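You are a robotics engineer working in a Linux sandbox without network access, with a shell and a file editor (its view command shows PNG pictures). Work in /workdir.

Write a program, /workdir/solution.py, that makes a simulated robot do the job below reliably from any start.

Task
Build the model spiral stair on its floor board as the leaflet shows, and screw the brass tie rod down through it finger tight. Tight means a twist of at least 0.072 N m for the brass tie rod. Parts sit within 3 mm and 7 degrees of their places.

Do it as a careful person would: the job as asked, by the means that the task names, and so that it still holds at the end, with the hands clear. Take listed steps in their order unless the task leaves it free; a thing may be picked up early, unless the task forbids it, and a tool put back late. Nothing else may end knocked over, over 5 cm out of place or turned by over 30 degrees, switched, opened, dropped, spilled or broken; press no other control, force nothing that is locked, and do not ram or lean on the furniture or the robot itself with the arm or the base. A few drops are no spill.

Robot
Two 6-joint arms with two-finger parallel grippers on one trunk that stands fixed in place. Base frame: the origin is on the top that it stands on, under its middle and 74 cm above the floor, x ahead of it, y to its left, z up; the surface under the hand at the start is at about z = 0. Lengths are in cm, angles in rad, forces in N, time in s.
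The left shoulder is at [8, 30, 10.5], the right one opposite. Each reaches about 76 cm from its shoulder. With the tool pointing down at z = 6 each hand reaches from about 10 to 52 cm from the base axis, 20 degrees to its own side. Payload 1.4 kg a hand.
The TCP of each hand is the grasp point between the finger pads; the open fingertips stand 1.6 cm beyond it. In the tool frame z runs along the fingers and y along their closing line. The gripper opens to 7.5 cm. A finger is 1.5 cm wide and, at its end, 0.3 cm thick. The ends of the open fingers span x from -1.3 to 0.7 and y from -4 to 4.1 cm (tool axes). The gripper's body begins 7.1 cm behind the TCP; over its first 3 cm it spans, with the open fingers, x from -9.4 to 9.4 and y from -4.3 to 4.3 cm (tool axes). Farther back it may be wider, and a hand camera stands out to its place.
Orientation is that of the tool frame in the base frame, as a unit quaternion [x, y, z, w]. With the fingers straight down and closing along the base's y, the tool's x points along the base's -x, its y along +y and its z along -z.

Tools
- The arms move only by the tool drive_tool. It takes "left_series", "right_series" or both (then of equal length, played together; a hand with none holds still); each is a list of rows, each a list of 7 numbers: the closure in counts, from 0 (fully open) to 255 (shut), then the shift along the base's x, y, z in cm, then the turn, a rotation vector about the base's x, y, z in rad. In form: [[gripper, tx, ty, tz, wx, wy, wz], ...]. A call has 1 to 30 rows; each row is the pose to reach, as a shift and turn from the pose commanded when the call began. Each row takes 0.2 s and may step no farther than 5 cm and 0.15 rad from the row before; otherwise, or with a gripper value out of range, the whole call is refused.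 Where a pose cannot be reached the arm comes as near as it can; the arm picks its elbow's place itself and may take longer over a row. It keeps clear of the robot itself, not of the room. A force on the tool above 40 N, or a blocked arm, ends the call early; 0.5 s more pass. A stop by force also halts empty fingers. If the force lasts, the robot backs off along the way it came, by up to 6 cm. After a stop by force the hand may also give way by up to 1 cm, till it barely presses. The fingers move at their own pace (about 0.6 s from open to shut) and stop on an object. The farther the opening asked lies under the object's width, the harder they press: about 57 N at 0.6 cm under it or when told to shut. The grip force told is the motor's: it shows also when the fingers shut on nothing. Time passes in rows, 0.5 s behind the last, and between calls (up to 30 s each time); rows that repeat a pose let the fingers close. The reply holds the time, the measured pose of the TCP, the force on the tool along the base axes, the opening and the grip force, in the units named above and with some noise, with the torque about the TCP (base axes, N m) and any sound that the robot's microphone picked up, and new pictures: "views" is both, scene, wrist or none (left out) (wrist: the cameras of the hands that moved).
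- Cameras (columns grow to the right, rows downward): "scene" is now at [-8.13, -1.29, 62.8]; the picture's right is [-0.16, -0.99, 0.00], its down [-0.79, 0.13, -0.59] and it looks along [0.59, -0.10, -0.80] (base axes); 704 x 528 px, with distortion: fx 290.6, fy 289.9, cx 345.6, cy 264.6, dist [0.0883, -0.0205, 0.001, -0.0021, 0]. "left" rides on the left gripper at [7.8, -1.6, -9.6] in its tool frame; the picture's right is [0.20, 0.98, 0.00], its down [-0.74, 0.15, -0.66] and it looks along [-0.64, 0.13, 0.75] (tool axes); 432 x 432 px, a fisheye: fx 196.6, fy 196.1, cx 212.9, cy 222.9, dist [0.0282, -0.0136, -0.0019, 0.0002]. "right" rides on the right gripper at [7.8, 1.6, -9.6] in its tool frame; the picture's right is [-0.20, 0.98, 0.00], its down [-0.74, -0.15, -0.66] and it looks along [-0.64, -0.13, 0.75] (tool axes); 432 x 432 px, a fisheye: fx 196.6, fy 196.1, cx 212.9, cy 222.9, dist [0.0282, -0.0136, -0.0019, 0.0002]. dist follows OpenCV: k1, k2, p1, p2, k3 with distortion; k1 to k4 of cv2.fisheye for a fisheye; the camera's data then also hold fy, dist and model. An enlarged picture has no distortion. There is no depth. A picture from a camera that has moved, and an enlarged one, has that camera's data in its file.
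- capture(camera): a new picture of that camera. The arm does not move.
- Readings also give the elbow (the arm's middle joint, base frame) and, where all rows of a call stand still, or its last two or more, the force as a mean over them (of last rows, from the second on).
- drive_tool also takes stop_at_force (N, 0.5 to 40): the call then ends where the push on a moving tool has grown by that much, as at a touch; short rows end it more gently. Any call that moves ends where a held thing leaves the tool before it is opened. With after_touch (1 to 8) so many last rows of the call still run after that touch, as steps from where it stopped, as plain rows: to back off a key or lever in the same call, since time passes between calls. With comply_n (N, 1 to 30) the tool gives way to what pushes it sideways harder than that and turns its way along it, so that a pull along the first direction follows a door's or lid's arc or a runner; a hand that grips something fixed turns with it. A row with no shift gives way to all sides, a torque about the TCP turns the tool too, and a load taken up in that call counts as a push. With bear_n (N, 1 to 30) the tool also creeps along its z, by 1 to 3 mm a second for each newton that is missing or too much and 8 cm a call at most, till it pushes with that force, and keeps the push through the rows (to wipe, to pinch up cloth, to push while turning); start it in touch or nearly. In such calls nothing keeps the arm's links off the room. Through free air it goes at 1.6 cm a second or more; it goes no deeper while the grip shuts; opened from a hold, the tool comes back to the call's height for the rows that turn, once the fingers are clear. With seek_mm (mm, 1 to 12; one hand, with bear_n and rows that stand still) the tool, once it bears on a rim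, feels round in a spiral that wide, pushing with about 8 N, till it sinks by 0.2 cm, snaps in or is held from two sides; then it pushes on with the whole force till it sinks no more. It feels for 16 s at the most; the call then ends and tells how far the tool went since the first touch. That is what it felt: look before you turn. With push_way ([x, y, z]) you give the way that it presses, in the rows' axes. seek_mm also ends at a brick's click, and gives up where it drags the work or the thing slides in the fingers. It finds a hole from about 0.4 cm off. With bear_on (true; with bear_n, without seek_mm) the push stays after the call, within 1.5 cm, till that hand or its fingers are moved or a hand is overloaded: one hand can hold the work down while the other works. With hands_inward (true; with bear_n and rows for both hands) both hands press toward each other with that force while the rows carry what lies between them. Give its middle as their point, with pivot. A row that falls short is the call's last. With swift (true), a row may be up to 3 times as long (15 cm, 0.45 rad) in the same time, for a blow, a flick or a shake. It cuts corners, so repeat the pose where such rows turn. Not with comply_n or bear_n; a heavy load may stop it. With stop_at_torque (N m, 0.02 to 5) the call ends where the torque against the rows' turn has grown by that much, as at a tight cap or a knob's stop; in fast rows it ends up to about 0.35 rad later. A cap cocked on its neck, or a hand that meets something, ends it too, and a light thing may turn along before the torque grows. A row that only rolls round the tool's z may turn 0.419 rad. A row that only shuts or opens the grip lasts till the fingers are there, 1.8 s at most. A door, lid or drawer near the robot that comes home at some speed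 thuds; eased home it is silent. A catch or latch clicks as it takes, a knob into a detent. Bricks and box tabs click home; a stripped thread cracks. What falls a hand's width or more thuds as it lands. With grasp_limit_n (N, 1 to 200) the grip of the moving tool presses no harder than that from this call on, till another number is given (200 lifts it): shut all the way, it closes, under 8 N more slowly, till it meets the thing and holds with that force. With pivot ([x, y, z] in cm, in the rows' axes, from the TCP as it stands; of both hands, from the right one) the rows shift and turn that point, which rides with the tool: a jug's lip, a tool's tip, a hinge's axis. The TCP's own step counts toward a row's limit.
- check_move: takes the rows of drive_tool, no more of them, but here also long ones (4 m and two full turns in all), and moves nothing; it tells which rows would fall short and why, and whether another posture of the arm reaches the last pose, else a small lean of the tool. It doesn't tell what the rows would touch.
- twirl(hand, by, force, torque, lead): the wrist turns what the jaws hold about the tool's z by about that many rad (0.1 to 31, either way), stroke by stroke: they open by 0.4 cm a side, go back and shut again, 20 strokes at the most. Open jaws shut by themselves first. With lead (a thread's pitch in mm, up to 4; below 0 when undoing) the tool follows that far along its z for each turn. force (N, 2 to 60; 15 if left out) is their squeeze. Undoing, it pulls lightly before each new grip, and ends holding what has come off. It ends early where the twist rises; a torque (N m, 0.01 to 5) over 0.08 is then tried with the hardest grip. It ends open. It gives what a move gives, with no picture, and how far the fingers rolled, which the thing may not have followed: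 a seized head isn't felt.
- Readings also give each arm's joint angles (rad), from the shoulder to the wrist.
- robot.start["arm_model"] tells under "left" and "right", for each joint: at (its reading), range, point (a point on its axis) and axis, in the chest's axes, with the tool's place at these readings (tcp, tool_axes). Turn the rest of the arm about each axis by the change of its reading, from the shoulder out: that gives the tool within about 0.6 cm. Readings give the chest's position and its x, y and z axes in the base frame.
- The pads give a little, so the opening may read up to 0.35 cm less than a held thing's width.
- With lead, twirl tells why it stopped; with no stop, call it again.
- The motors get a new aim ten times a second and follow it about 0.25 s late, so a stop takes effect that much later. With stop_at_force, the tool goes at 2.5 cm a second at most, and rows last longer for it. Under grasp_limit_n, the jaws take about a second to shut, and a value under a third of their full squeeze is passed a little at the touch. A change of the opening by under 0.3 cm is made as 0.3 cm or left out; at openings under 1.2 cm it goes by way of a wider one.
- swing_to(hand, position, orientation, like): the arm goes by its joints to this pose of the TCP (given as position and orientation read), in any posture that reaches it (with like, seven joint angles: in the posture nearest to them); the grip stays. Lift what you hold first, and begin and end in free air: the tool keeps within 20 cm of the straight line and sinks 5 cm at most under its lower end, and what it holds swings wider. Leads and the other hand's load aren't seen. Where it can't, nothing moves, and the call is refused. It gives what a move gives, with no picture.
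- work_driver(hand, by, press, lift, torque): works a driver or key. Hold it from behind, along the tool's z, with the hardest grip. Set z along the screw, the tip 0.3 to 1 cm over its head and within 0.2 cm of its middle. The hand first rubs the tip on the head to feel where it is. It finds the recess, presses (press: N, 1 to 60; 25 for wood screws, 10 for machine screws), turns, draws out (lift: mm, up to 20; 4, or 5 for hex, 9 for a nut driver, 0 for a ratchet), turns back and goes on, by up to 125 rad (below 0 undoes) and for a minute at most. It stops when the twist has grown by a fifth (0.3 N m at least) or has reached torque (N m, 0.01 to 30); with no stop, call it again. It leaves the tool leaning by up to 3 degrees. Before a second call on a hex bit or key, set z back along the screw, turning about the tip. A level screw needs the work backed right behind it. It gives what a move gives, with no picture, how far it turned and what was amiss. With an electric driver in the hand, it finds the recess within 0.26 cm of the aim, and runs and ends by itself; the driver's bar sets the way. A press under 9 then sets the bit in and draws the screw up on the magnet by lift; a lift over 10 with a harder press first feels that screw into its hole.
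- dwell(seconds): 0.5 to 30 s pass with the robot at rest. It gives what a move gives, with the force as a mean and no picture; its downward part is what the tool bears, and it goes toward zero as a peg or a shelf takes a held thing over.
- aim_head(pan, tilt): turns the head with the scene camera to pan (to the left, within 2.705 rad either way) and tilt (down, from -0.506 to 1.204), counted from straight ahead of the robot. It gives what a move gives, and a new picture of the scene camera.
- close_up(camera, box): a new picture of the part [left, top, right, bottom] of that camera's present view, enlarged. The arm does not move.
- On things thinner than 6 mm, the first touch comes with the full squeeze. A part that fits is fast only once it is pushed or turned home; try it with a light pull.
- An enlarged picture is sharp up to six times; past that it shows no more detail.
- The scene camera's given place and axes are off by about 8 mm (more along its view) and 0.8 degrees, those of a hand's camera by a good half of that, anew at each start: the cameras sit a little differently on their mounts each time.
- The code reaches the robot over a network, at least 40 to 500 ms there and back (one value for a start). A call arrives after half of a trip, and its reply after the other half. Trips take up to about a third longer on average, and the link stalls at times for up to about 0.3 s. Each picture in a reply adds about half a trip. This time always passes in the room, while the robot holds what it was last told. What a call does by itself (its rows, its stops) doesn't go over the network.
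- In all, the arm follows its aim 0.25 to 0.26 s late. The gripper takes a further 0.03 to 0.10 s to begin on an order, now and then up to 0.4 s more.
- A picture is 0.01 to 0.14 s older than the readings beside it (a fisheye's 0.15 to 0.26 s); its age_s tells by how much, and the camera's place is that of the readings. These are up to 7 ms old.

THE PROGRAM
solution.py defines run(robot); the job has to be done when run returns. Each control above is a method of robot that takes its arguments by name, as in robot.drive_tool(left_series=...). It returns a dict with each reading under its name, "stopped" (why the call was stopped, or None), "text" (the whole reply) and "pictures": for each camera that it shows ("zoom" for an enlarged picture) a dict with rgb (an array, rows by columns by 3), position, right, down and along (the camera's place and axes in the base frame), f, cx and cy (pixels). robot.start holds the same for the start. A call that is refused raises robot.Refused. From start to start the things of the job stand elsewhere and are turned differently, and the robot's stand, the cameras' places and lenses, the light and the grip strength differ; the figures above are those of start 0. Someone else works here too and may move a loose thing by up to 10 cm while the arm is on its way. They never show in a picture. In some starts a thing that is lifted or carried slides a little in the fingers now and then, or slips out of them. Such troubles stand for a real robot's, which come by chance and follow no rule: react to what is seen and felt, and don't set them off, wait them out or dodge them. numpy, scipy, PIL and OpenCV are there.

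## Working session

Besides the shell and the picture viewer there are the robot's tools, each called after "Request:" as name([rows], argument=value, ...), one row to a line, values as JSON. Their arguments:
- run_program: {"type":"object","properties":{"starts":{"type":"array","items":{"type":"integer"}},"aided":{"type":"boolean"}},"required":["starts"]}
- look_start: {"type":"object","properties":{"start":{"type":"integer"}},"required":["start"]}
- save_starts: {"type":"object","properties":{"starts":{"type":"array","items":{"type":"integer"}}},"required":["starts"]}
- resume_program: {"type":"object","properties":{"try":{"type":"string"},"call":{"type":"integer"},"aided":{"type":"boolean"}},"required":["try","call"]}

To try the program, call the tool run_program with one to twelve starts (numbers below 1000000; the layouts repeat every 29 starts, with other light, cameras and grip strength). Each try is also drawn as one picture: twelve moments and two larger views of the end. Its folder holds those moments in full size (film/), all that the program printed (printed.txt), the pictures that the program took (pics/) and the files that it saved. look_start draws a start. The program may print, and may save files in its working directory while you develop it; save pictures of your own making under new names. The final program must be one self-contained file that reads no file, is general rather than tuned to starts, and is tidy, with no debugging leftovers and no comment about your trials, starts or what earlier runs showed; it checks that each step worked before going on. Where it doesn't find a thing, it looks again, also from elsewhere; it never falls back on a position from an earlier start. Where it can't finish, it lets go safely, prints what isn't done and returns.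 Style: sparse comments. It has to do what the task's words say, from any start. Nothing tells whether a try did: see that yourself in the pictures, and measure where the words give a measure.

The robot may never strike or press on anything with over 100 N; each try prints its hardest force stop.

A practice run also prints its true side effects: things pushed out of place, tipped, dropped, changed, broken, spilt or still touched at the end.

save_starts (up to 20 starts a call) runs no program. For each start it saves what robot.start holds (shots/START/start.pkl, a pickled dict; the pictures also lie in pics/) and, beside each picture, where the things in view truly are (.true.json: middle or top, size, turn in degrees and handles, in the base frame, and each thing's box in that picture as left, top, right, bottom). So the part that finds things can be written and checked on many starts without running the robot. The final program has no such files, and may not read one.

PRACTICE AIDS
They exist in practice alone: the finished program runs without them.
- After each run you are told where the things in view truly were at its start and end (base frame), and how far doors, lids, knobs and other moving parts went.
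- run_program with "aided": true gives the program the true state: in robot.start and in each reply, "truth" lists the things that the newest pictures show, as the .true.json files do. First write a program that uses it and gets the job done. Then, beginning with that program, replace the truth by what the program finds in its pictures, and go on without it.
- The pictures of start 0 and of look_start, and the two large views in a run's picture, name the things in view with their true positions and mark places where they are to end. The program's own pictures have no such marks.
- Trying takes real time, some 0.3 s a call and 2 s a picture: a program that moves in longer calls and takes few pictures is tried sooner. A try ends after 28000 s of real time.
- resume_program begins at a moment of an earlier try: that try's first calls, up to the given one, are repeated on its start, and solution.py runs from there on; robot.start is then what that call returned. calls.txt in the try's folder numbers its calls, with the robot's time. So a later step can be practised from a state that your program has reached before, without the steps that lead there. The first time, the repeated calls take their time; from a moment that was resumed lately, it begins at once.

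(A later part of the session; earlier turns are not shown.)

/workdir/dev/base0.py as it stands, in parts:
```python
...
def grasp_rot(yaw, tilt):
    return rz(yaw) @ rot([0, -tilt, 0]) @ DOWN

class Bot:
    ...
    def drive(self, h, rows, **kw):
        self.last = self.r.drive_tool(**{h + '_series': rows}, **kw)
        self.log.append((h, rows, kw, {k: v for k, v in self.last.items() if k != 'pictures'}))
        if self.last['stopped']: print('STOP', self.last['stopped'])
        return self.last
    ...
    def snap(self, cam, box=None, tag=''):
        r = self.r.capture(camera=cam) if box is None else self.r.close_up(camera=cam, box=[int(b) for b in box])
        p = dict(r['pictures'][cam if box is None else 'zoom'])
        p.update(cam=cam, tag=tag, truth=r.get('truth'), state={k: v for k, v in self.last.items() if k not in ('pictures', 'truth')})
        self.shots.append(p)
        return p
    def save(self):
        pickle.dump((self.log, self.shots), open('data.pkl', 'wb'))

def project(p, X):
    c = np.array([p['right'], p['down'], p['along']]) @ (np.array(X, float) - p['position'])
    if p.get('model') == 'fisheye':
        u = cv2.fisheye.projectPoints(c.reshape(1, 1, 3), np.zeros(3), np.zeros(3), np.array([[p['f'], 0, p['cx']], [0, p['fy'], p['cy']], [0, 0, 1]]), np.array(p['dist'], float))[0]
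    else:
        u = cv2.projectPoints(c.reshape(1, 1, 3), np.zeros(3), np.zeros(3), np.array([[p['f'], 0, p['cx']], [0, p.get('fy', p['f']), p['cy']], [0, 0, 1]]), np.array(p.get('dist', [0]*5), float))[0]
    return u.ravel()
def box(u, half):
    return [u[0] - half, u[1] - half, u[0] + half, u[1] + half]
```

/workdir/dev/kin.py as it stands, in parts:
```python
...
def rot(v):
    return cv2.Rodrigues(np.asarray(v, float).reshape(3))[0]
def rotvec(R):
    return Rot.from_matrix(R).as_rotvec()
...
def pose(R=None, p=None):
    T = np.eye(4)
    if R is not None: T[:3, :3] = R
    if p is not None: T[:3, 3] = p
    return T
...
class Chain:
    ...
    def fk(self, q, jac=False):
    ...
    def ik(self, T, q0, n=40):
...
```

Request:
run_program(starts=[0], aided=true)

```text
start 0: the program ran to its end; ended at 112 s after 84 calls; force stops 0; side effects: none; picture: runs/003_start0/film.png
truly, at the start (base frame, cm): stair floor board middle [32.5, -8.0, 3.2], turned -90.0 degrees; stair tread middle [44.3, 15.2, 3.3], turned -130.0 degrees; stair tread middle [15.7, -24.9, 3.3], turned -155.0 degrees; stair tread middle [34.1, 8.7, 3.3], turned 165.0 degrees; stair tread middle [23.8, 8.8, 3.3], turned 57.0 degrees; stair tread middle [17.0, 18.1, 3.3], turned -55.0 degrees; stair tread middle [42.8, -29.6, 3.3], turned 51.0 degrees; stair tread middle [17.2, -9.2, 3.3], turned -127.0 degrees; stair tread middle [26.7, -26.8, 3.3], turned 8.0 degrees; stair tread middle [33.4, 23.6, 3.3], turned -114.0 degrees; stair landing middle [47.1, -1.9, 3.4], turned -101.0 degrees; brass tie rod middle [25.4, 19.1, 9.6], turned 90.0 degrees; fire log pack middle [35.0, 35.0, 0.9], turned -82.0 degrees; brick panel pack middle [24.5, 35.0, 0.8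], turned -10.0 degrees; brown card box right lid wing middle [32.5, 45.9, 0.2], turned to 0.0 degrees (shut 90.0, open 0.0); brown card box right back ear middle [23.8, 44.8, 0.2], turned to 0.0 degrees (shut 90.0, open 0.0)
truly, at the end (base frame, cm): stair floor board middle [32.5, -8.0, 3.2], turned -90.0 degrees; stair tread middle [44.3, 15.2, 3.3], turned -130.0 degrees; stair tread middle [15.7, -24.9, 3.3], turned -155.0 degrees; stair tread middle [34.1, 8.7, 3.3], turned 165.0 degrees; stair tread middle [23.8, 8.8, 3.3], turned 57.0 degrees; stair tread middle [17.0, 18.1, 3.3], turned -55.0 degrees; stair tread middle [42.8, -29.6, 3.3], turned 51.0 degrees; stair tread middle [17.2, -9.2, 3.3], turned -127.0 degrees; stair tread middle [26.7, -26.8, 3.3], turned 8.0 degrees; stair tread middle [33.4, 23.6, 3.3], turned -114.0 degrees; stair landing middle [47.1, -1.9, 3.4], turned -101.0 degrees; brass tie rod middle [25.4, 19.1, 9.6], turned 90.0 degrees; fire log pack middle [35.0, 35.0, 0.9], turned -82.0 degrees; brick panel pack middle [24.5, 35.0, 0.8], turned -10.0 degrees; brown card box right lid wing middle [32.5, 45.9, 0.2], turned to 0.0 degrees (shut 90.0, open 0.0); brown card box right back ear middle [23.8, 44.8, 0.2], turned to 0.0 degrees (shut 90.0, open 0.0)
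truly, parts that move: brown card box right lid wing turns from 90 (shut) to 0 (open) degrees: 0 at the start, 0 to 0 on the way, 0 at the end; brown card box right back ear turns from 90 (shut) to 0 (open) degrees: 0 at the start, 0 to 0 on the way, 0 at the end
1.845, 0.876, 1.306, -0.815]
step [0.   0.   0.05] -> [-0.01 -0.01  0.  ] [0.08 0.08 0.01] [4.3, 2.5, 1.1] [0.663, 0.182, 0.0, 1.847, 0.876, 1.306, -0.815]
step [0.   0.   0.05] -> [ 0.   -0.01  0.01] [0. 0. 0.] [2.5, 2.8, 0.2] [0.663, 0.18, 0.0, 1.847, 0.876, 1.306, -0.817]
step [0.   0.   0.05] -> [0. 0. 0.] [0. 0. 0.] [3.3, 2.5, 0.5] [0.663, 0.18, 0.0, 1.847, 0.876, 1.306, -0.817]
step [0.   0.   0.05] -> [-0.01 -0.01  0.  ] [0. 0. 0.] [3.2, 2.2, -0.2] [0.663, 0.18, 0.0, 1.847, 0.876, 1.306, -0.817]
step [0.   0.   0.05] -> [0.   0.   0.03] [-0.08 -0.08 -0.01] [4.0, 3.3, -0.7] [0.663, 0.178, 0.0, 1.847, 0.876, 1.306, -0.817]
step [ 0.    0.   -0.05] -> [-0.01  0.01  0.06] [ 0.15 -0.16 -0.03] [2.9, 2.3, -0.1] [0.663, 0.176, 0.0, 1.848, 0.876, 1.306, -0.817]
step [ 0.    0.   -0.05] -> [ 0.   -0.01 -0.01] [0. 0. 0.] [3.1, 2.3, 0.9] [0.661, 0.176, 0.0, 1.848, 0.876, 1.306, -0.817]
step [ 0.    0.   -0.05] -> [-0.05  0.03  0.  ] [0. 0. 0.] [4.5, 3.8, 1.2] [0.663, 0.176, 0.0, 1.848, 0.876, 1.304, -0.817]
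step [ 0.    0.   -0.05] -> [ 0.   -0.01  0.  ] [0. 0. 0.] [3.5, 2.3, 0.1] [0.663, 0.176, 0.0, 1.848, 0.876, 1.304, -0.817]
step [ 0.    0.   -0.05] -> [ 0.   -0.01 -0.01] [0. 0. 0.] [3.4, 2.1, 1.3] [0.663, 0.175, 0.0, 1.848, 0.876, 1.304, -0.817]
step [ 0.    0.   -0.05] -> [-0.03 -0.01 -0.06] [-0.15  0.16  0.03] [3.8, 2.5, 2.1] [0.663, 0.175, 0.0, 1.852, 0.874, 1.304, -0.817]
step [ 0.    0.   -0.05] -> [-0.01 -0.01 -0.01] [0. 0. 0.] [3.8, 2.5, 0.8] [0.663, 0.175, 0.0, 1.852, 0.874, 1.304, -0.817]
step [ 0.    0.   -0.05] -> [-0.01  0.    0.  ] [0. 0. 0.] [3.5, 2.4, 1.4] [0.663, 0.175, 0.0, 1.852, 0.874, 1.304, -0.817]
t: 111.3
left_position: [39.87, 29.26, 11.28]
left_orientation: [-0.003, 1.0, -0.008, -0.003]
left_contact_force: [0.6, -0.1, -0.3]
left_wrist_torque: [-0.01, -0.04, 0.0]
left_finger_gap: 7.5
left_gripper_force: 0.0
left_joint angles: [0.012, 0.438, 0.0, 1.339, 1.37, 1.555, 0.017]
left_elbow: [19.22, 29.78, 34.39]
right_position: [32.05, -7.98, 6.79]
right_orientation: [-0.675, 0.716, 0.122, 0.128]
right_contact_force: [3.5, 2.4, 1.4]
right_wrist_torque: [-0.07, 0.04, -0.04]
right_finger_gap: 7.5
right_gripper_force: 0.0
right_joint angles: [0.663, 0.175, 0.0, 1.852, 0.874, 1.304, -0.817]
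right_elbow: [11.21, -25.9, 36.51]
right joints allow a turn about the tool's z of: [2.967, -1.222]
chest position: [-0.01, -0.01, 10.49]
chest axes: [[1.0, 0.0, 0.0], [0.0, 1.0, 0.0], [0.0, 0.0, 1.0]]
head pan, tilt: [-0.162, 0.935]
real 73.31082081794739
```

```bash
cd /workdir/runs/003_start0; ls . pics | grep -v json; cut -c1-190 printed.txt | head -56
```

```text
.:
calls.txt
data.pkl
film
film.png
pics
printed.txt
solution.py

pics:
000_left.png
000_right.png
000_scene.png
001_zoom.png
002_right.png
003_zoom.png
009_right.png
010_zoom.png
011_zoom.png
017_right.png
018_zoom.png
020_zoom.png
026_right.png
027_zoom.png
029_zoom.png
037_right.png
038_zoom.png
039_zoom.png
044_right.png
045_zoom.png
046_zoom.png
051_right.png
052_zoom.png
053_zoom.png
054_zoom.png
  goto right 0 err [-0.19  0.24 -0.06] [-0.57 -0.92 -0.34] F [2.9, -1.2, 2.5] M [0.02, 0.08, 0.03] t 3.8
  goto right 0 err [ 0.12 -0.21  0.  ] [-0.23 -0.23  0.  ] F [4.0, -1.0, 1.6] M [0.02, 0.04, 0.06] t 5.1
  goto right 1 err [ 0.07 -0.16  0.04] [-0.23  0.11  0.  ] F [3.7, 0.0, 1.2] M [0.04, 0.06, -0.02] t 6.5
  goto right 2 err [0.04 0.01 0.04] [0.46 0.11 0.  ] F [2.1, -0.1, 0.4] M [0.06, 0.04, -0.02] t 7.8
  goto right 0 err [-0.7   0.01 -0.21] [0.14 1.28 1.24] F [3.1, 1.3, 1.8] M [-0.04, -0.05, -0.06] t 13.1
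  goto right 0 err [ 0.64  0.02 -0.01] [-0.15 -1.45 -0.66] F [2.7, 1.9, 1.4] M [-0.07, 0.06, -0.05] t 14.5
  goto right 1 err [-0.03 -0.05  0.04] [-0.27  0.1  -0.5 ] F [3.2, 1.7, 1.5] M [-0.06, 0.05, -0.04] t 15.8
  goto right 2 err [-0.05 -0.04  0.04] [-0.26  0.26 -0.48] F [1.9, 0.9, 2.0] M [-0.02, 0.05, 0.02] t 17.2
  goto right 0 err [0.45 0.17 0.55] [-0.09 -0.56  0.19] F [-3.4, -2.4, -3.0] M [0.03, -0.02, 0.05] t 24.6
  goto right 0 err [-0.1   0.08 -0.74] [-0.06  0.08  0.59] F [0.0, -1.5, 0.8] M [0.02, 0.05, 0.06] t 26.0
  goto right 1 err [-0.34  0.01 -0.38] [-0.36  0.63  0.58] F [0.4, -0.5, 3.0] M [0.01, 0.07, -0.03] t 27.4
  goto right 2 err [ 0.01 -0.06  0.11] [0.12 0.01 0.02] F [0.1, -1.6, 2.1] M [0.04, 0.05, 0.01] t 28.8
  goto right 0 err [0.19 0.29 0.9 ] [0.38 1.01 0.91] F [-2.6, -1.9, -2.1] M [0.02, -0.08, -0.07] t 35.0
  goto right 0 err [-0.02 -0.06 -0.26] [-0.47 -0.36 -2.01] F [-3.6, -3.8, -3.1] M [0.03, 0.0, 0.04] t 37.4
  goto right 0 err [-0.26 -0.23 -0.96] [-0.72  0.35 -0.53] F [1.6, -0.5, 3.1] M [-0.03, 0.07, 0.06] t 38.8
  goto right 1 err [0.06 0.11 0.21] [ 0.16 -0.13  0.61] F [0.5, -1.2, 2.2] M [-0.03, 0.05, 0.11] t 40.1
  goto right 2 err [0.05 0.13 0.22] [0.24 0.01 0.62] F [0.6, 0.6, 1.5] M [-0.03, 0.07, 0.04] t 41.4
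  goto right 0 err [ 0.32 -0.06  0.49] [ 0.57  0.57 -1.83] F [-4.6, -3.6, -1.8] M [0.0, -0.08, 0.09] t 45.5
  goto right 1 err [-0.06 -0.19 -0.18] [0.   0.23 0.34] F [-5.3, -3.0, -1.1] M [0.0, -0.06, 0.04] t 46.9
  goto right 2 err [-0.11 -0.09 -0.16] [0.   0.11 0.57] F [-3.9, -1.3, 0.3] M [-0.03, -0.06, 0.01] t 48.3
  goto right 0 err [-0.32  0.33  0.64] [ 2.57 -1.48  1.96] F [4.9, 3.1, 0.3] M [-0.1, 0.03, -0.09] t 53.8
  goto right 1 err [-0.14  0.03 -0.14] [ 0.1   0.23 -0.23] F [3.6, 2.0, 0.7] M [-0.07, 0.0, -0.05] t 55.2
  goto right 2 err [0.06 0.04 0.15] [-0.01 -0.18 -0.22] F [3.8, 2.0, 0.9] M [-0.08, 0.04, -0.06] t 56.5
step [0.05 0.   0.  ] -> [-0.05  0.   -0.01] [0.07 0.06 0.1 ] [4.5, 2.1, 0.8] [0.658, 0.187, 0.0, 1.834, 0.885, 1.307, -0.815]
step [0.05 0.   0.  ] -> [0.   0.01 0.01] [0. 0. 0.] [2.8, 1.5, 1.3] [0.658, 0.187, 0.0, 1.834, 0.885, 1.307, -0.815]
step [0.05 0.   0.  ] -> [0. 0. 0.] [0. 0. 0.] [2.6, 1.3, 0.9] [0.658, 0.187, 0.0, 1.836, 0.885, 1.307, -0.815]
step [0.05 0.   0.  ] -> [ 0.   -0.01  0.  ] [0.1  0.06 0.09] [2.2, 2.1, 0.7] [0.658, 0.187, 0.0, 1.836, 0.885, 1.307, -0.815]
step [0.05 0.   0.  ] -> [-0.01 -0.01  0.  ] [0. 0. 0.] [2.5, 2.1, 0.1] [0.658, 0.187, 0.0, 1.836, 0.885, 1.306, -0.815]
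step [-0.05  0.    0.  ] -> [0. 0. 0.] [0. 0. 0.] [3.0, 2.5, -0.1] [0.658, 0.187, 0.0, 1.836, 0.885, 1.306, -0.817]
step [-0.05  0.    0.  ] -> [0.03 0.06 0.  ] [ 0.07 -0.24 -0.04] [4.6, 3.0, 1.0] [0.658, 0.185, 0.0, 1.836, 0.881, 1.306, -0.815]
step [-0.05  0.    0.  ] -> [-0.01  0.    0.  ] [0. 0. 0.] [3.0, 2.4, 1.8] [0.658, 0.185, 0.0, 1.838, 0.881, 1.306, -0.815]
step [-0.05  0.    0.  ] -> [-0.01  0.   -0.01] [0.01 0.16 0.03] [3.7, 2.6, 1.4] [0.658, 0.185, 0.0, 1.838, 0.881, 1.306, -0.815]
step [-0.05  0.    0.  ] -> [-0.01  0.01 -0.02] [-0.01 -0.16 -0.03] [4.8, 2.5, 0.4] [0.66, 0.185, 0.0, 1.838, 0.88, 1.306, -0.815]
step [-0.05  0.    0.  ] -> [-0.03 -0.02 -0.03] [0.01 0.16 0.03] [3.9, 3.2, 1.2] [0.66, 0.185, 0.0, 1.84, 0.88, 1.306, -0.815]
step [-0.05  0.    0.  ] -> [-0.02  0.    0.  ] [0. 0. 0.] [4.0, 2.5, 0.6] [0.66, 0.185, 0.0, 1.84, 0.88, 1.306, -0.815]
step [-0.05  0.    0.  ] -> [-0.01  0.   -0.01] [0. 0. 0.] [4.9, 2.2, 0.3] [0.66, 0.183, 0.0, 1.841, 0.88, 1.306, -0.815]
step [0.   0.05 0.  ] -> [-0.02  0.01  0.  ] [0. 0. 0.] [5.0, 2.1, 0.6] [0.66, 0.183, 0.0, 1.841, 0.88, 1.306, -0.815]
step [0.   0.05 0.  ] -> [-0.02  0.    0.  ] [0. 0. 0.] [3.0, 1.4, 1.1] [0.66, 0.183, 0.0, 1.841, 0.88, 1.306, -0.815]
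step [0.   0.05 0.  ] -> [-0.05  0.02  0.  ] [-0.   -0.03  0.16] [2.6, 1.8, 0.0] [0.661, 0.183, 0.0, 1.841, 0.88, 1.306, -0.815]
step [0.   0.05 0.  ] -> [-0.03  0.02  0.  ] [0. 0. 0.] [2.7, 1.6, 0.4] [0.661, 0.183, 0.0, 1.841, 0.88, 1.306, -0.815]
step [0.   0.05 0.  ] -> [-0.02  0.03  0.  ] [-0.01 -0.01  0.08] [3.2, 0.7, 0.6] [0.663, 0.183, 0.0, 1.841, 0.88, 1.306, -0.815]
step [ 0.   -0.05  0.  ] -> [ 0.01 -0.01  0.02] [0. 0. 0.] [3.3, 1.4, 0.3] [0.663, 0.183, 0.0, 1.843, 0.878, 1.306, -0.815]
step [ 0.   -0.05  0.  ] -> [0.   0.01 0.  ] [0. 0. 0.] [2.9, 1.0, 1.2] [0.663, 0.183, 0.0, 1.843, 0.878, 1.306, -0.815]
step [ 0.   -0.05  0.  ] -> [-0.01  0.    0.  ] [0. 0. 0.] [3.5, 1.5, 1.1] [0.663, 0.183, 0.0, 1.843, 0.878, 1.306, -0.815]
step [ 0.   -0.05  0.  ] -> [-0.01 -0.01  0.  ] [ 0.01 -0.01  0.08] [2.7, 2.5, 0.8] [0.663, 0.182, 0.0, 1.843, 0.878, 1.306, -0.815]
step [ 0.   -0.05  0.  ] -> [ 0.02  0.02 -0.01] [ 0.08 -0.08 -0.01] [4.9, 2.5, 1.2] [0.663, 0.182, 0.0, 1.845, 0.876, 1.306, -0.815]
step [ 0.   -0.05  0.  ] -> [-0.01 -0.01 -0.01] [0. 0. 0.] [3.6, 2.1, 0.1] [0.663, 0.182, 0.0, 1.845, 0.876, 1.306, -0.815]
step [ 0.   -0.05  0.  ] -> [0. 0. 0.] [0.08 0.08 0.01] [3.6, 1.9, -0.1] [0.663, 0.182, 0.0, 1.845, 0.876, 1.306, -0.815]
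step [ 0.   -0.05  0.  ] -> [ 0.   -0.02  0.  ] [-0.08 -0.08 -0.01] [3.3, 2.3, 0.8] [0.663, 0.182, 0.0, 1.845, 0.876, 1.306, -0.815]
step [0.   0.   0.05] -> [-0.01 -0.01  0.  ] [0.08 0.08 0.01] [4.3, 2.5, 1.1] [0.663, 0.182, 0.0, 1.847, 0.876, 1.306, -0.815]
step [0.   0.   0.05] -> [ 0.   -0.01  0.01] [0. 0. 0.] [2.5, 2.8, 0.2] [0.663, 0.18, 0.0, 1.847, 0.876, 1.306, -0.817]
step [0.   0.   0.05] -> [0. 0. 0.] [0. 0. 0.] [3.3, 2.5, 0.5] [0.663, 0.18, 0.0, 1.847, 0.876, 1.306, -0.817]
step [0.   0.   0.05] -> [-0.01 -0.01  0.  ] [0. 0. 0.] [3.2, 2.2, -0.2] [0.663, 0.18, 0.0, 1.847, 0.876, 1.306, -0.817]
step [0.   0.   0.05] -> [0.   0.   0.03] [-0.08 -0.08 -0.01] [4.0, 3.3, -0.7] [0.663, 0.178, 0.0, 1.847, 0.876, 1.306, -0.817]
step [ 0.    0.   -0.05] -> [-0.01  0.01  0.06] [ 0.15 -0.16 -0.03] [2.9, 2.3, -0.1] [0.663, 0.176, 0.0, 1.848, 0.876, 1.306, -0.817]
step [ 0.    0.   -0.05] -> [ 0.   -0.01 -0.01] [0. 0. 0.] [3.1, 2.3, 0.9] [0.661, 0.176, 0.0, 1.848, 0.876, 1.306, -0.817]
```

```bash
cd /workdir/dev; cat > mont.py <<'EOF'
import sys, cv2, numpy as np
out, cols, size = sys.argv[1], int(sys.argv[2]), int(sys.argv[3])
ims=[]
for f in sys.argv[4:]:
    im=cv2.imread(f); s=size/max(im.shape[:2])
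    im=cv2.resize(im,None,fx=s,fy=s,interpolation=cv2.INTER_AREA if s<1 else cv2.INTER_CUBIC)
    cv2.putText(im,f.split('/')[-1][:-4],(3,14),0,0.45,(0,255,255),1)
    ims.append(im)
H=max(i.shape[0] for i in ims); W=max(i.shape[1] for i in ims)
ims=[np.pad(i,((0,H-i.shape[0]),(0,W-i.shape[1]),(0,0))) for i in ims]
while len(ims)%cols: ims.append(np.zeros_like(ims[0]))
cv2.imwrite(out,np.vstack([np.hstack(ims[i:i+cols]) for i in range(0,len(ims),cols)]))
EOF
P=../runs/003_start0/pics; python3 mont.py ../pics/a.png 3 432 $P/009_right.png $P/010_zoom.png $P/011_zoom.png $P/017_right.png $P/018_zoom.png $P/020_zoom.png $P/026_right.png $P/027_zoom.png $P/029_zoom.png;  python3 mont.py ../pics/b.png 3 432 $P/037_right.png $P/038_zoom.png $P/039_zoom.png $P/044_right.png $P/045_zoom.png $P/046_zoom.png $P/051_right.png $P/052_zoom.png $P/053_zoom.png; python3 mont.py ../pics/c.png 2 704 $P/001_zoom.png $P/054_zoom.png; cat $P/010_zoom.json $P/009_right.json
```

```text
{"position": [18.25, -25.41, 18.8], "right": [0.2028, 0.9791, -0.0085], "down": [0.7383, -0.1473, 0.6582], "along": [0.6433, -0.1397, -0.7529], "f": 520.2, "cx": 208.7, "cy": 347.3, "age_s": 0.231}{"position": [18.26, -25.41, 18.8], "right": [0.2028, 0.9791, -0.0085], "down": [0.7383, -0.1473, 0.6582], "along": [0.6433, -0.1397, -0.7529], "f": 196.6, "cx": 212.9, "cy": 222.9, "fy": 196.1, "dist": [0.0282, -0.0136, -0.0019, 0.0002], "model": "fisheye", "age_s": 0.216}
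```

View /workdir/pics/a.png

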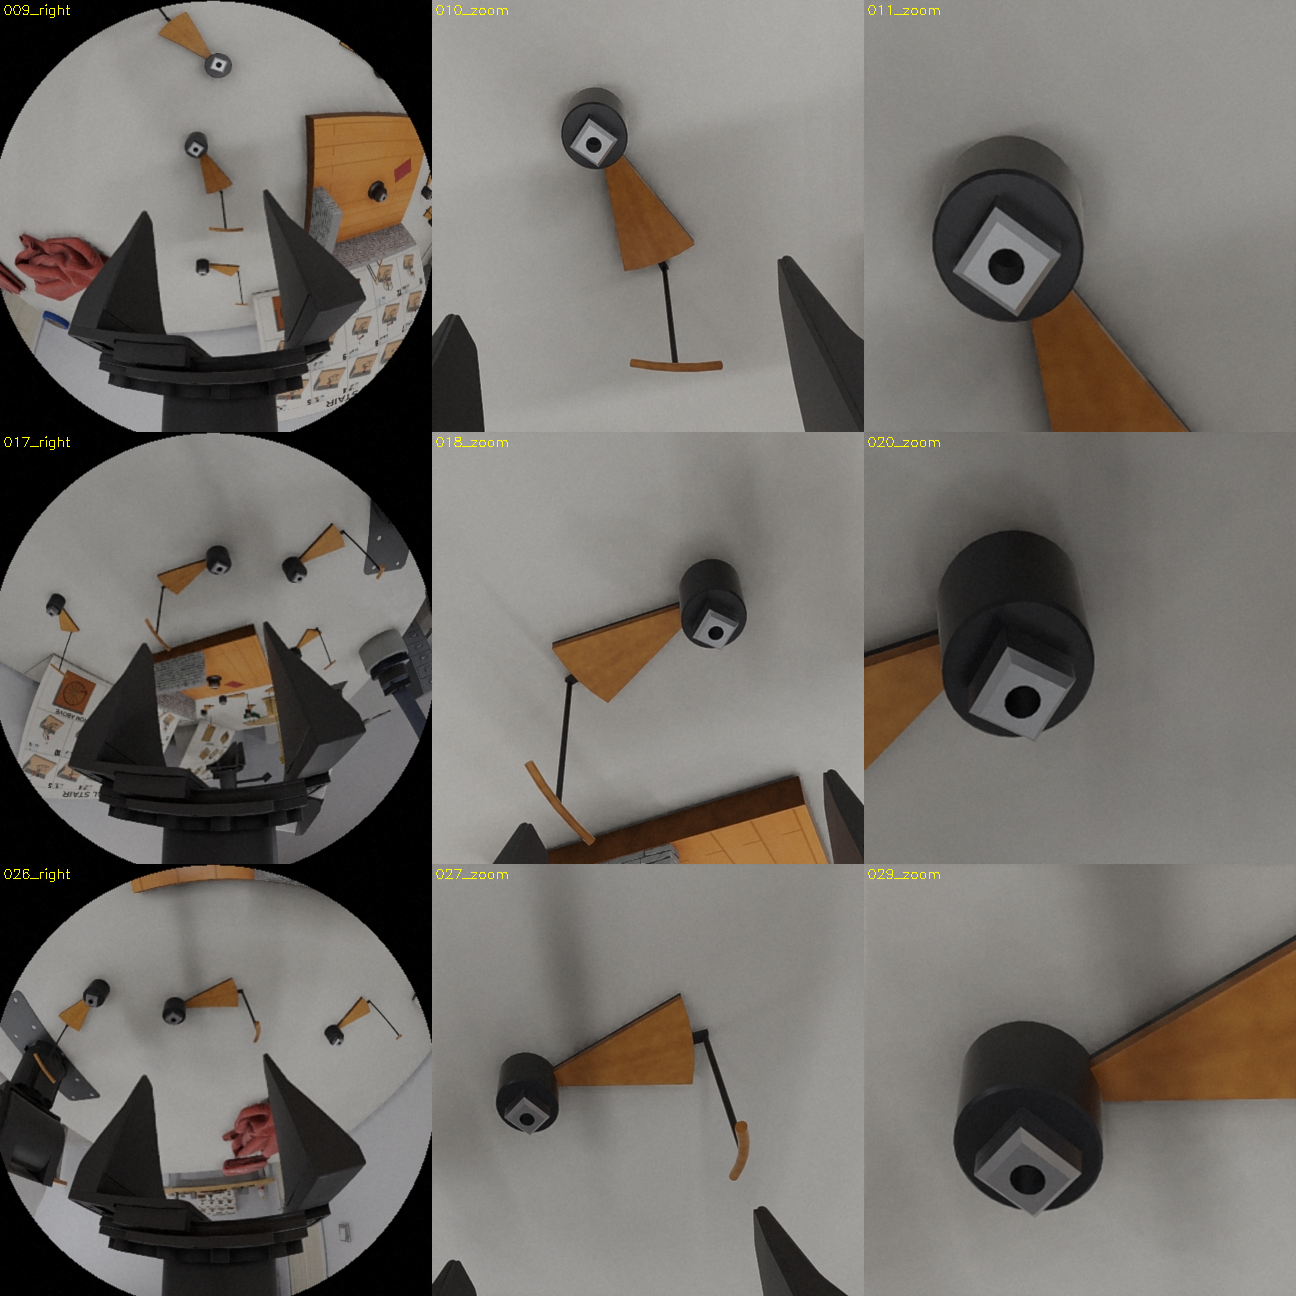

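View /workdir/pics/b.png

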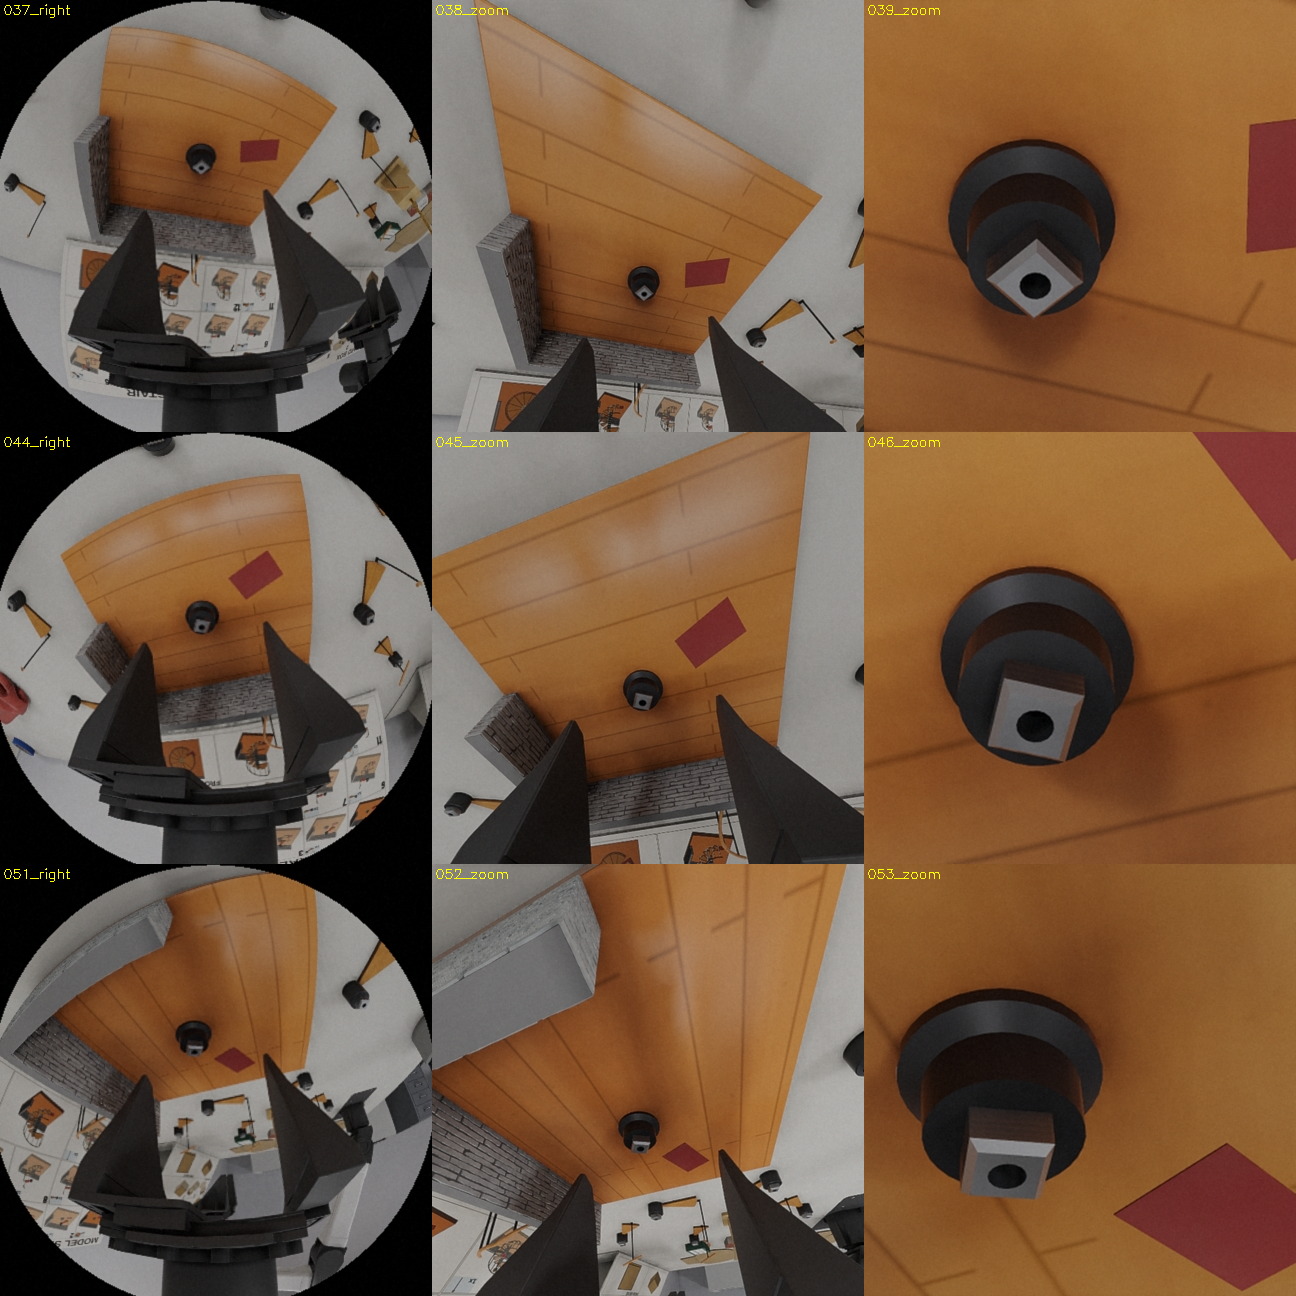

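View /workdir/pics/c.png

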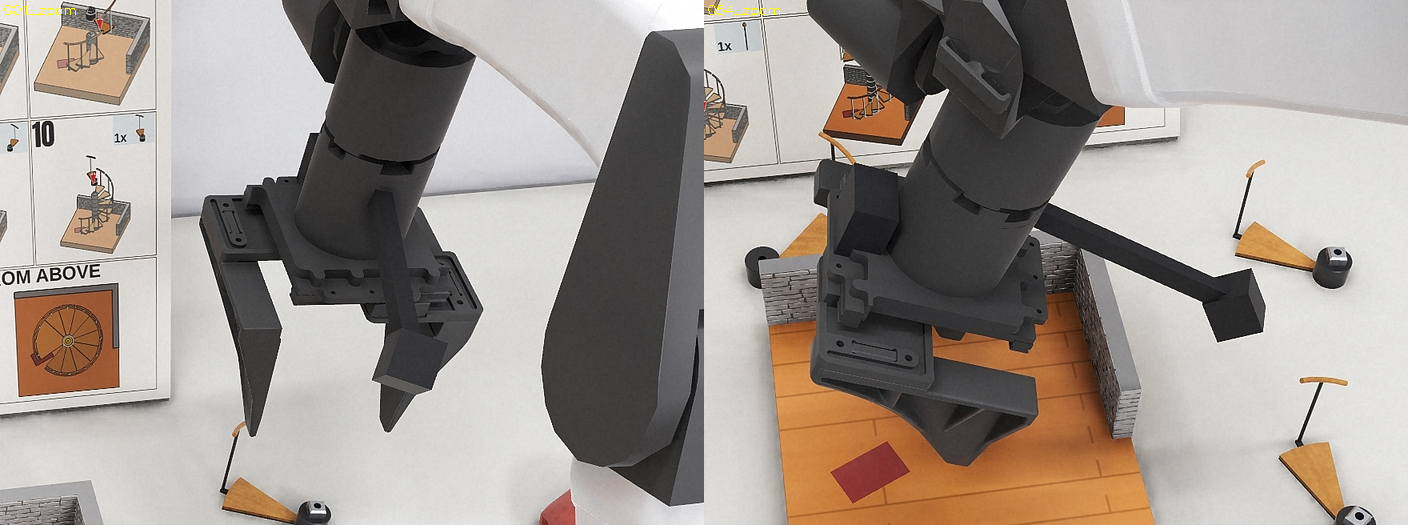

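```bash
cd /workdir/dev; cat > an1.py <<'EOF'
import pickle, numpy as np, sys
from kin import *
np.set_printoptions(precision=2,suppress=True,linewidth=220)
s=pickle.load(open('/workdir/shots/0/start.pkl','rb'))
log,shots=pickle.load(open('/workdir/runs/003_start0/data.pkl','rb'))
h='right'
c=Chain(s['arm_model'][h],np.array([0,0,10.5]))
C=c.fk(c.at)
for hh,rows,kw,r in log[:30]:
    q=np.array(r[h+'_joint angles'])[c.USED]
    T=pose(Rot.from_quat(r[h+'_orientation']).as_matrix(),r[h+'_position'])
    F,J,_=c.fk(q,True)
    row=rows[-1]
    C=pose(rot(row[4:])@C[:3,:3],C[:3,3]+row[1:4])
    qc=c.ik(C,q)
    J=J.copy(); J[:3]/=100
    tau=J.T@np.r_[r[h+'_contact_force'],r[h+'_wrist_torque']]
    print('fk',F[:3,3]-T[:3,3],np.degrees(rotvec(F[:3,:3]@T[:3,:3].T)),'c-q mrad',np.round(1000*(qc-q)),'tau',tau)
EOF
python3 an1.py
```

```text
fk [-0.02 -0.01 -0.01] [ 0.01  0.09 -0.06] c-q mrad [ 17. -20.  17. -12.  10.  20.] tau [-0.29 -0.38 -1.15 -0.47  0.2  -0.08]
fk [ 0.02 -0.05  0.01] [-0.03 -0.12  0.  ] c-q mrad [ 12. -18.  16. -13.  14.  17.] tau [-0.26 -0.3  -1.35 -0.82  0.21 -0.1 ]
fk [0.04 0.01 0.03] [ 0.01 -0.06  0.  ] c-q mrad [  6. -16.  13. -11.  19.  11.] tau [-0.13 -0.21 -1.21 -0.78  0.02  0.02]
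fk [-0.02 -0.04 -0.01] [-0.07  0.08  0.  ] c-q mrad [  2. -13.   8. -10.   9.   6.] tau [-0.1  -0.07 -0.62 -0.45 -0.01  0.01]
fk [0.01 0.   0.01] [ 0.08  0.09 -0.09] c-q mrad [-16. -14.  17.  16. -19. -32.] tau [ 0.12 -0.37 -1.33 -0.86 -0.12 -0.09]
fk [-0.01  0.01 -0.  ] [ 0.02  0.03 -0.07] c-q mrad [-16. -13.  17. -12. -13. -20.] tau [ 0.24 -0.22 -1.05 -0.64 -0.22 -0.04]
fk [-0.   -0.02 -0.04] [-0.05 -0.02  0.08] c-q mrad [-13. -13.  14. -10.  -9.  -6.] tau [ 0.21 -0.27 -1.23 -0.78 -0.18 -0.08]
fk [-0.02 -0.01 -0.  ] [-0.03  0.02  0.1 ] c-q mrad [-12. -12.  13.  -9.  -4.   5.] tau [ 0.15 -0.34 -1.   -0.45 -0.12 -0.08]
fk [0.02 0.   0.02] [-0.01 -0.06  0.02] c-q mrad [  3.  10. -24.  15.   8.  14.] tau [-0.33  0.52  1.69  0.89  0.26 -0.21]
fk [0.02 0.01 0.01] [ 0.07 -0.1  -0.08] c-q mrad [  9.  10.   5. -13.  10.   8.] tau [-0.24 -0.1  -0.09  0.11  0.23 -0.08]
fk [-0.01 -0.01 -0.02] [-0.09  0.01 -0.08] c-q mrad [ 14.   8.  21. -19.  12.   3.] tau [-0.14 -0.49 -0.78 -0.02  0.09  0.02]
fk [-0.01  0.04 -0.  ] [-0.01  0.01  0.11] c-q mrad [  8.   8.  17. -16.  11.   0.] tau [-0.31 -0.34 -0.43  0.09  0.24 -0.03]
fk [-0.03 -0.04 -0.03] [-0.08  0.05 -0.12] c-q mrad [  8.   9. -22.  15. -12. -19.] tau [-0.36  0.27  1.15  0.66  0.21  0.06]
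fk [ 0.02 -0.05 -0.05] [-0.06  0.05 -0.  ] c-q mrad [  6.   7. -13.   4.   6.  13.] tau [-0.18  0.9   2.01  1.26  0.08 -0.08]
fk [ 0.   -0.01  0.01] [ 0.01 -0.03 -0.04] c-q mrad [  7.   8.  25. -20.  13.  22.] tau [-0.43 -0.94 -0.96 -0.18  0.19 -0.11]
fk [0.05 0.01 0.04] [ 0.02 -0.13  0.08] c-q mrad [  9.  10.  16. -15.  10.  15.] tau [-0.32 -0.65 -0.41  0.14  0.18 -0.16]
fk [0.04 0.02 0.05] [ 0.08 -0.01 -0.03] c-q mrad [ 10.  10.   7. -10.   7.   4.] tau [ 0.07 -0.42 -0.53 -0.14 -0.04 -0.03]
fk [-0.01 -0.01  0.01] [-0.1  -0.09 -0.06] c-q mrad [ -9.  19. -26.  16. -16.  17.] tau [ 0.16  0.75  1.96  1.28  0.12 -0.24]
fk [-0.04 -0.   -0.01] [-0.02  0.04  0.06] c-q mrad [-12.  17. -16.  10. -16.   9.] tau [ 0.42  0.51  1.84  1.37 -0.05 -0.17]
fk [ 0.   -0.01  0.02] [ 0.07 -0.01  0.  ] c-q mrad [-11.  16.  -6.   5. -16.  -0.] tau [ 0.53  0.    0.98  0.92 -0.15 -0.07]
fk [-0.   -0.03 -0.03] [-0.13  0.12 -0.06] c-q mrad [  5. -28.  23. -20. -15. -20.] tau [-0.32 -0.25 -1.72 -1.33  0.17 -0.11]
fk [ 0.02 -0.04 -0.  ] [ 0.04  0.03 -0.15] c-q mrad [  8. -26.  27. -22. -16. -14.] tau [-0.31 -0.32 -1.34 -0.97  0.17 -0.11]
fk [-0.02 -0.02  0.01] [ 0.02 -0.03  0.05] c-q mrad [  7. -26.  22. -21. -13.  -7.] tau [-0.37 -0.36 -1.42 -0.97  0.18 -0.09]
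fk [0.01 0.   0.03] [ 0.04 -0.03 -0.02] c-q mrad [  6. -25.  20. -20. -11.  -8.] tau [-0.47 -0.36 -1.58 -1.13  0.26 -0.15]
fk [ 0.01 -0.01  0.02] [ 0.04 -0.03 -0.02] c-q mrad [  5. -23.  18. -20. -12.  -9.] tau [-0.21 -0.49 -1.24 -0.75  0.13 -0.13]
fk [-0.04 -0.04 -0.04] [-0.03  0.06 -0.02] c-q mrad [  4. -22.  14. -19. -12. -10.] tau [-0.24 -0.35 -1.05 -0.68  0.16 -0.11]
fk [-0.04 -0.03 -0.04] [-0.13  0.   -0.12] c-q mrad [  3. -20.  12. -19. -12. -11.] tau [ 0.02 -0.26 -1.01 -0.68 -0.01 -0.03]
fk [-0.04 -0.01 -0.04] [-0.09  0.04 -0.1 ] c-q mrad [  2. -19.  11. -18. -11. -12.] tau [-0.04 -0.08 -0.92 -0.73  0.05 -0.06]
fk [-0.03 -0.01 -0.04] [-0.09 -0.    0.01] c-q mrad [  3. -20.  12. -19. -11.  -9.] tau [-0.03 -0.04 -1.05 -0.87  0.03 -0.08]
fk [ 0.01 -0.    0.04] [ 0.05  0.01 -0.06] c-q mrad [  4. -20.  14. -15. -11. -10.] tau [-0.27 -0.47 -1.84 -1.3   0.16 -0.15]
```

```bash
cd /workdir/dev; cat > base1.py <<'EOF'
class JArm:
    def __init__(self, b, h):
        self.b, self.h = b, h
        self.ch = Chain(b.r.start['arm_model'][h], np.array([0, 0, 10.5]))
        self.qc = self.ch.at.copy()
        self.C = self.ch.fk(self.qc)
    def q(self):
        r = self.b.last
        q = np.array(r[self.h + '_joint angles'])[Chain.USED]
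        F, J, _ = self.ch.fk(q, True)
        e = np.array(r[self.h + '_position']) - F[:3, 3]
        J = J[:3]
        return q + J.T @ np.linalg.solve(J @ J.T + 300 * np.eye(3), e)
    def play(self, qs, **kw):
        rows = []
        for q in qs:
            T = self.ch.fk(q)
            rows.append([self.b.grip[self.h], *map(float, T[:3, 3] - self.C[:3, 3]), *map(float, rotvec(T[:3, :3] @ self.C[:3, :3].T))])
        r = self.b.drive(self.h, rows, **kw)
        self.C, self.qc = T, np.array(q)
        return r
    def line(self, T, step=3.0, turn=0.13, **kw):
        d, w = T[:3, 3] - self.C[:3, 3], rotvec(T[:3, :3] @ self.C[:3, :3].T)
        n = int(max(1, np.ceil(np.linalg.norm(d) / step), np.ceil(np.linalg.norm(w) / turn)))
        qs, q = [], self.qc
        for i in range(n):
            s = (i + 1) / n
            q = self.ch.ik(pose(rot(w * s) @ self.C[:3, :3], self.C[:3, 3] + d * s), q)
            assert q is not None and (q > self.ch.lo).all() and (q < self.ch.hi).all(), (q, T)
            qs.append(q)
        return self.play(qs + [q], **kw)
    def tau(self):
        r = self.b.last
        J = self.ch.fk(self.q(), True)[1]; J[:3] /= 100
        return J.T @ np.r_[r[self.h + '_contact_force'], r[self.h + '_wrist_torque']]
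def mr(x): return np.round(1000 * x, 1)
EOF
cat > exp2.py <<'EOF'
def run(robot):
    b = Bot(robot)
    a = JArm(b, 'right'); L = JArm(b, 'left')
    h = 'right'
    t0=time.time()
    try:
        a.line(pose(grasp_rot(0.6, 0.35), [32, -22, 14]))
        a.line(pose(grasp_rot(0.6, 0.35), [32.5, -8, 11]))
        q0 = a.qc.copy()
        print('ramp')
        for k, c in enumerate([40, 20, 0, -10, -15, -20, -25, -30, -35, -40, -40, -40, -20, 0, 10, 15, 20, 25, 30, 35, 40, 40, 40, 0, 0]):
            a.play([q0 + c / 1000] * 2)
            print(c, 'q', mr(a.q() - q0), 'c-q', mr(a.qc - a.q()), 'tau', a.tau(), b.last['t'])
            if k in (0, 5, 7, 9, 16, 18, 20): b.snap(h, None, 'hyst')
        print('dither')
        for c in [0, 3, 6, 3, 0, -3, -6]:
            amp = np.array([22, 30, 32, 26, 24, 24]) / 1000
            qs = []
            for i, s in enumerate(np.linspace(1.1, 0.5, 12)):
                qs += [q0 + c / 1000 + amp * s * (-1) ** i] * 2
            a.play(qs + [q0 + c / 1000])
            print(c, 'q', mr(a.q() - q0), 'c-q', mr(a.qc - a.q()), 'tau', a.tau(), b.last['t'])
            b.snap(h, None, 'dither')
        print('pulse')
        for s in [1, -1]:
            for c in [10, 14, 18, 22, 26, 30]:
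                qb = a.q()
                a.play([qb + s * c / 1000] * 3 + [qb])
                print(s * c, 'dq', mr(a.q() - qb), b.last['t'])
        hub = np.array([26.7 - 2.6, -26.8 - 0.36, 0.7])
        a.line(pose(grasp_rot(0.6, 0.35), [32, -22, 14]))
        for yaw, tilt, pos in [(0.0, 0.7, [28, -27, 10]), (0.9, 0.6, [28, -25, 9])]:
            a.line(pose(grasp_rot(yaw, tilt), pos))
            p = b.snap(h, None, 'tread')
            b.snap(h, box(project(p, hub + [3, 0, 2]), 75), 'tread')
            b.snap(h, box(project(p, hub + [1, 0, 0]), 36), 'hub')
            b.snap(h, box(project(p, hub + [6, 0.8, 4]), 45), 'rail')
        a.line(pose(grasp_rot(0.6, 0.3), [40, -15, 14]))
        for yaw, tilt, pos in [(1.3, 0.3, [48, -1, 12]), (0.2, 0.1, [46, -3, 10])]:
            try: a.line(pose(grasp_rot(yaw, tilt), pos))
            except AssertionError as e: print('no', e); continue
            p = b.snap(h, None, 'landing')
            b.snap(h, box(project(p, [47, -1.9, 2.5]), 80), 'landing')
        a.line(pose(grasp_rot(0.0, 0.2), [38, -29, 14]))
        h = 'left'
        L.line(pose(grasp_rot(-0.5, 0.6), [38, 28, 26]))
        L.line(pose(grasp_rot(-0.5, 0.6), [27, 19, 24]))
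        p = b.snap(h, None, 'rod')
        b.snap(h, box(project(p, [25.4, 19.1, 17.5]), 36), 'knob')
        b.snap(h, box(project(p, [25.4, 19.1, 5.5]), 50), 'block')
        L.line(pose(grasp_rot(-0.5, 0.87), [27, 19, 23]))
        p = b.snap(h, None, 'rod')
        b.snap(h, box(project(p, [25.4, 19.1, 17.5]), 36), 'knob')
    finally:
        b.save()
        print('real', time.time()-t0)
EOF
cat kin.py base0.py base1.py exp2.py > ../solution.py
```

```text
(no output)
```

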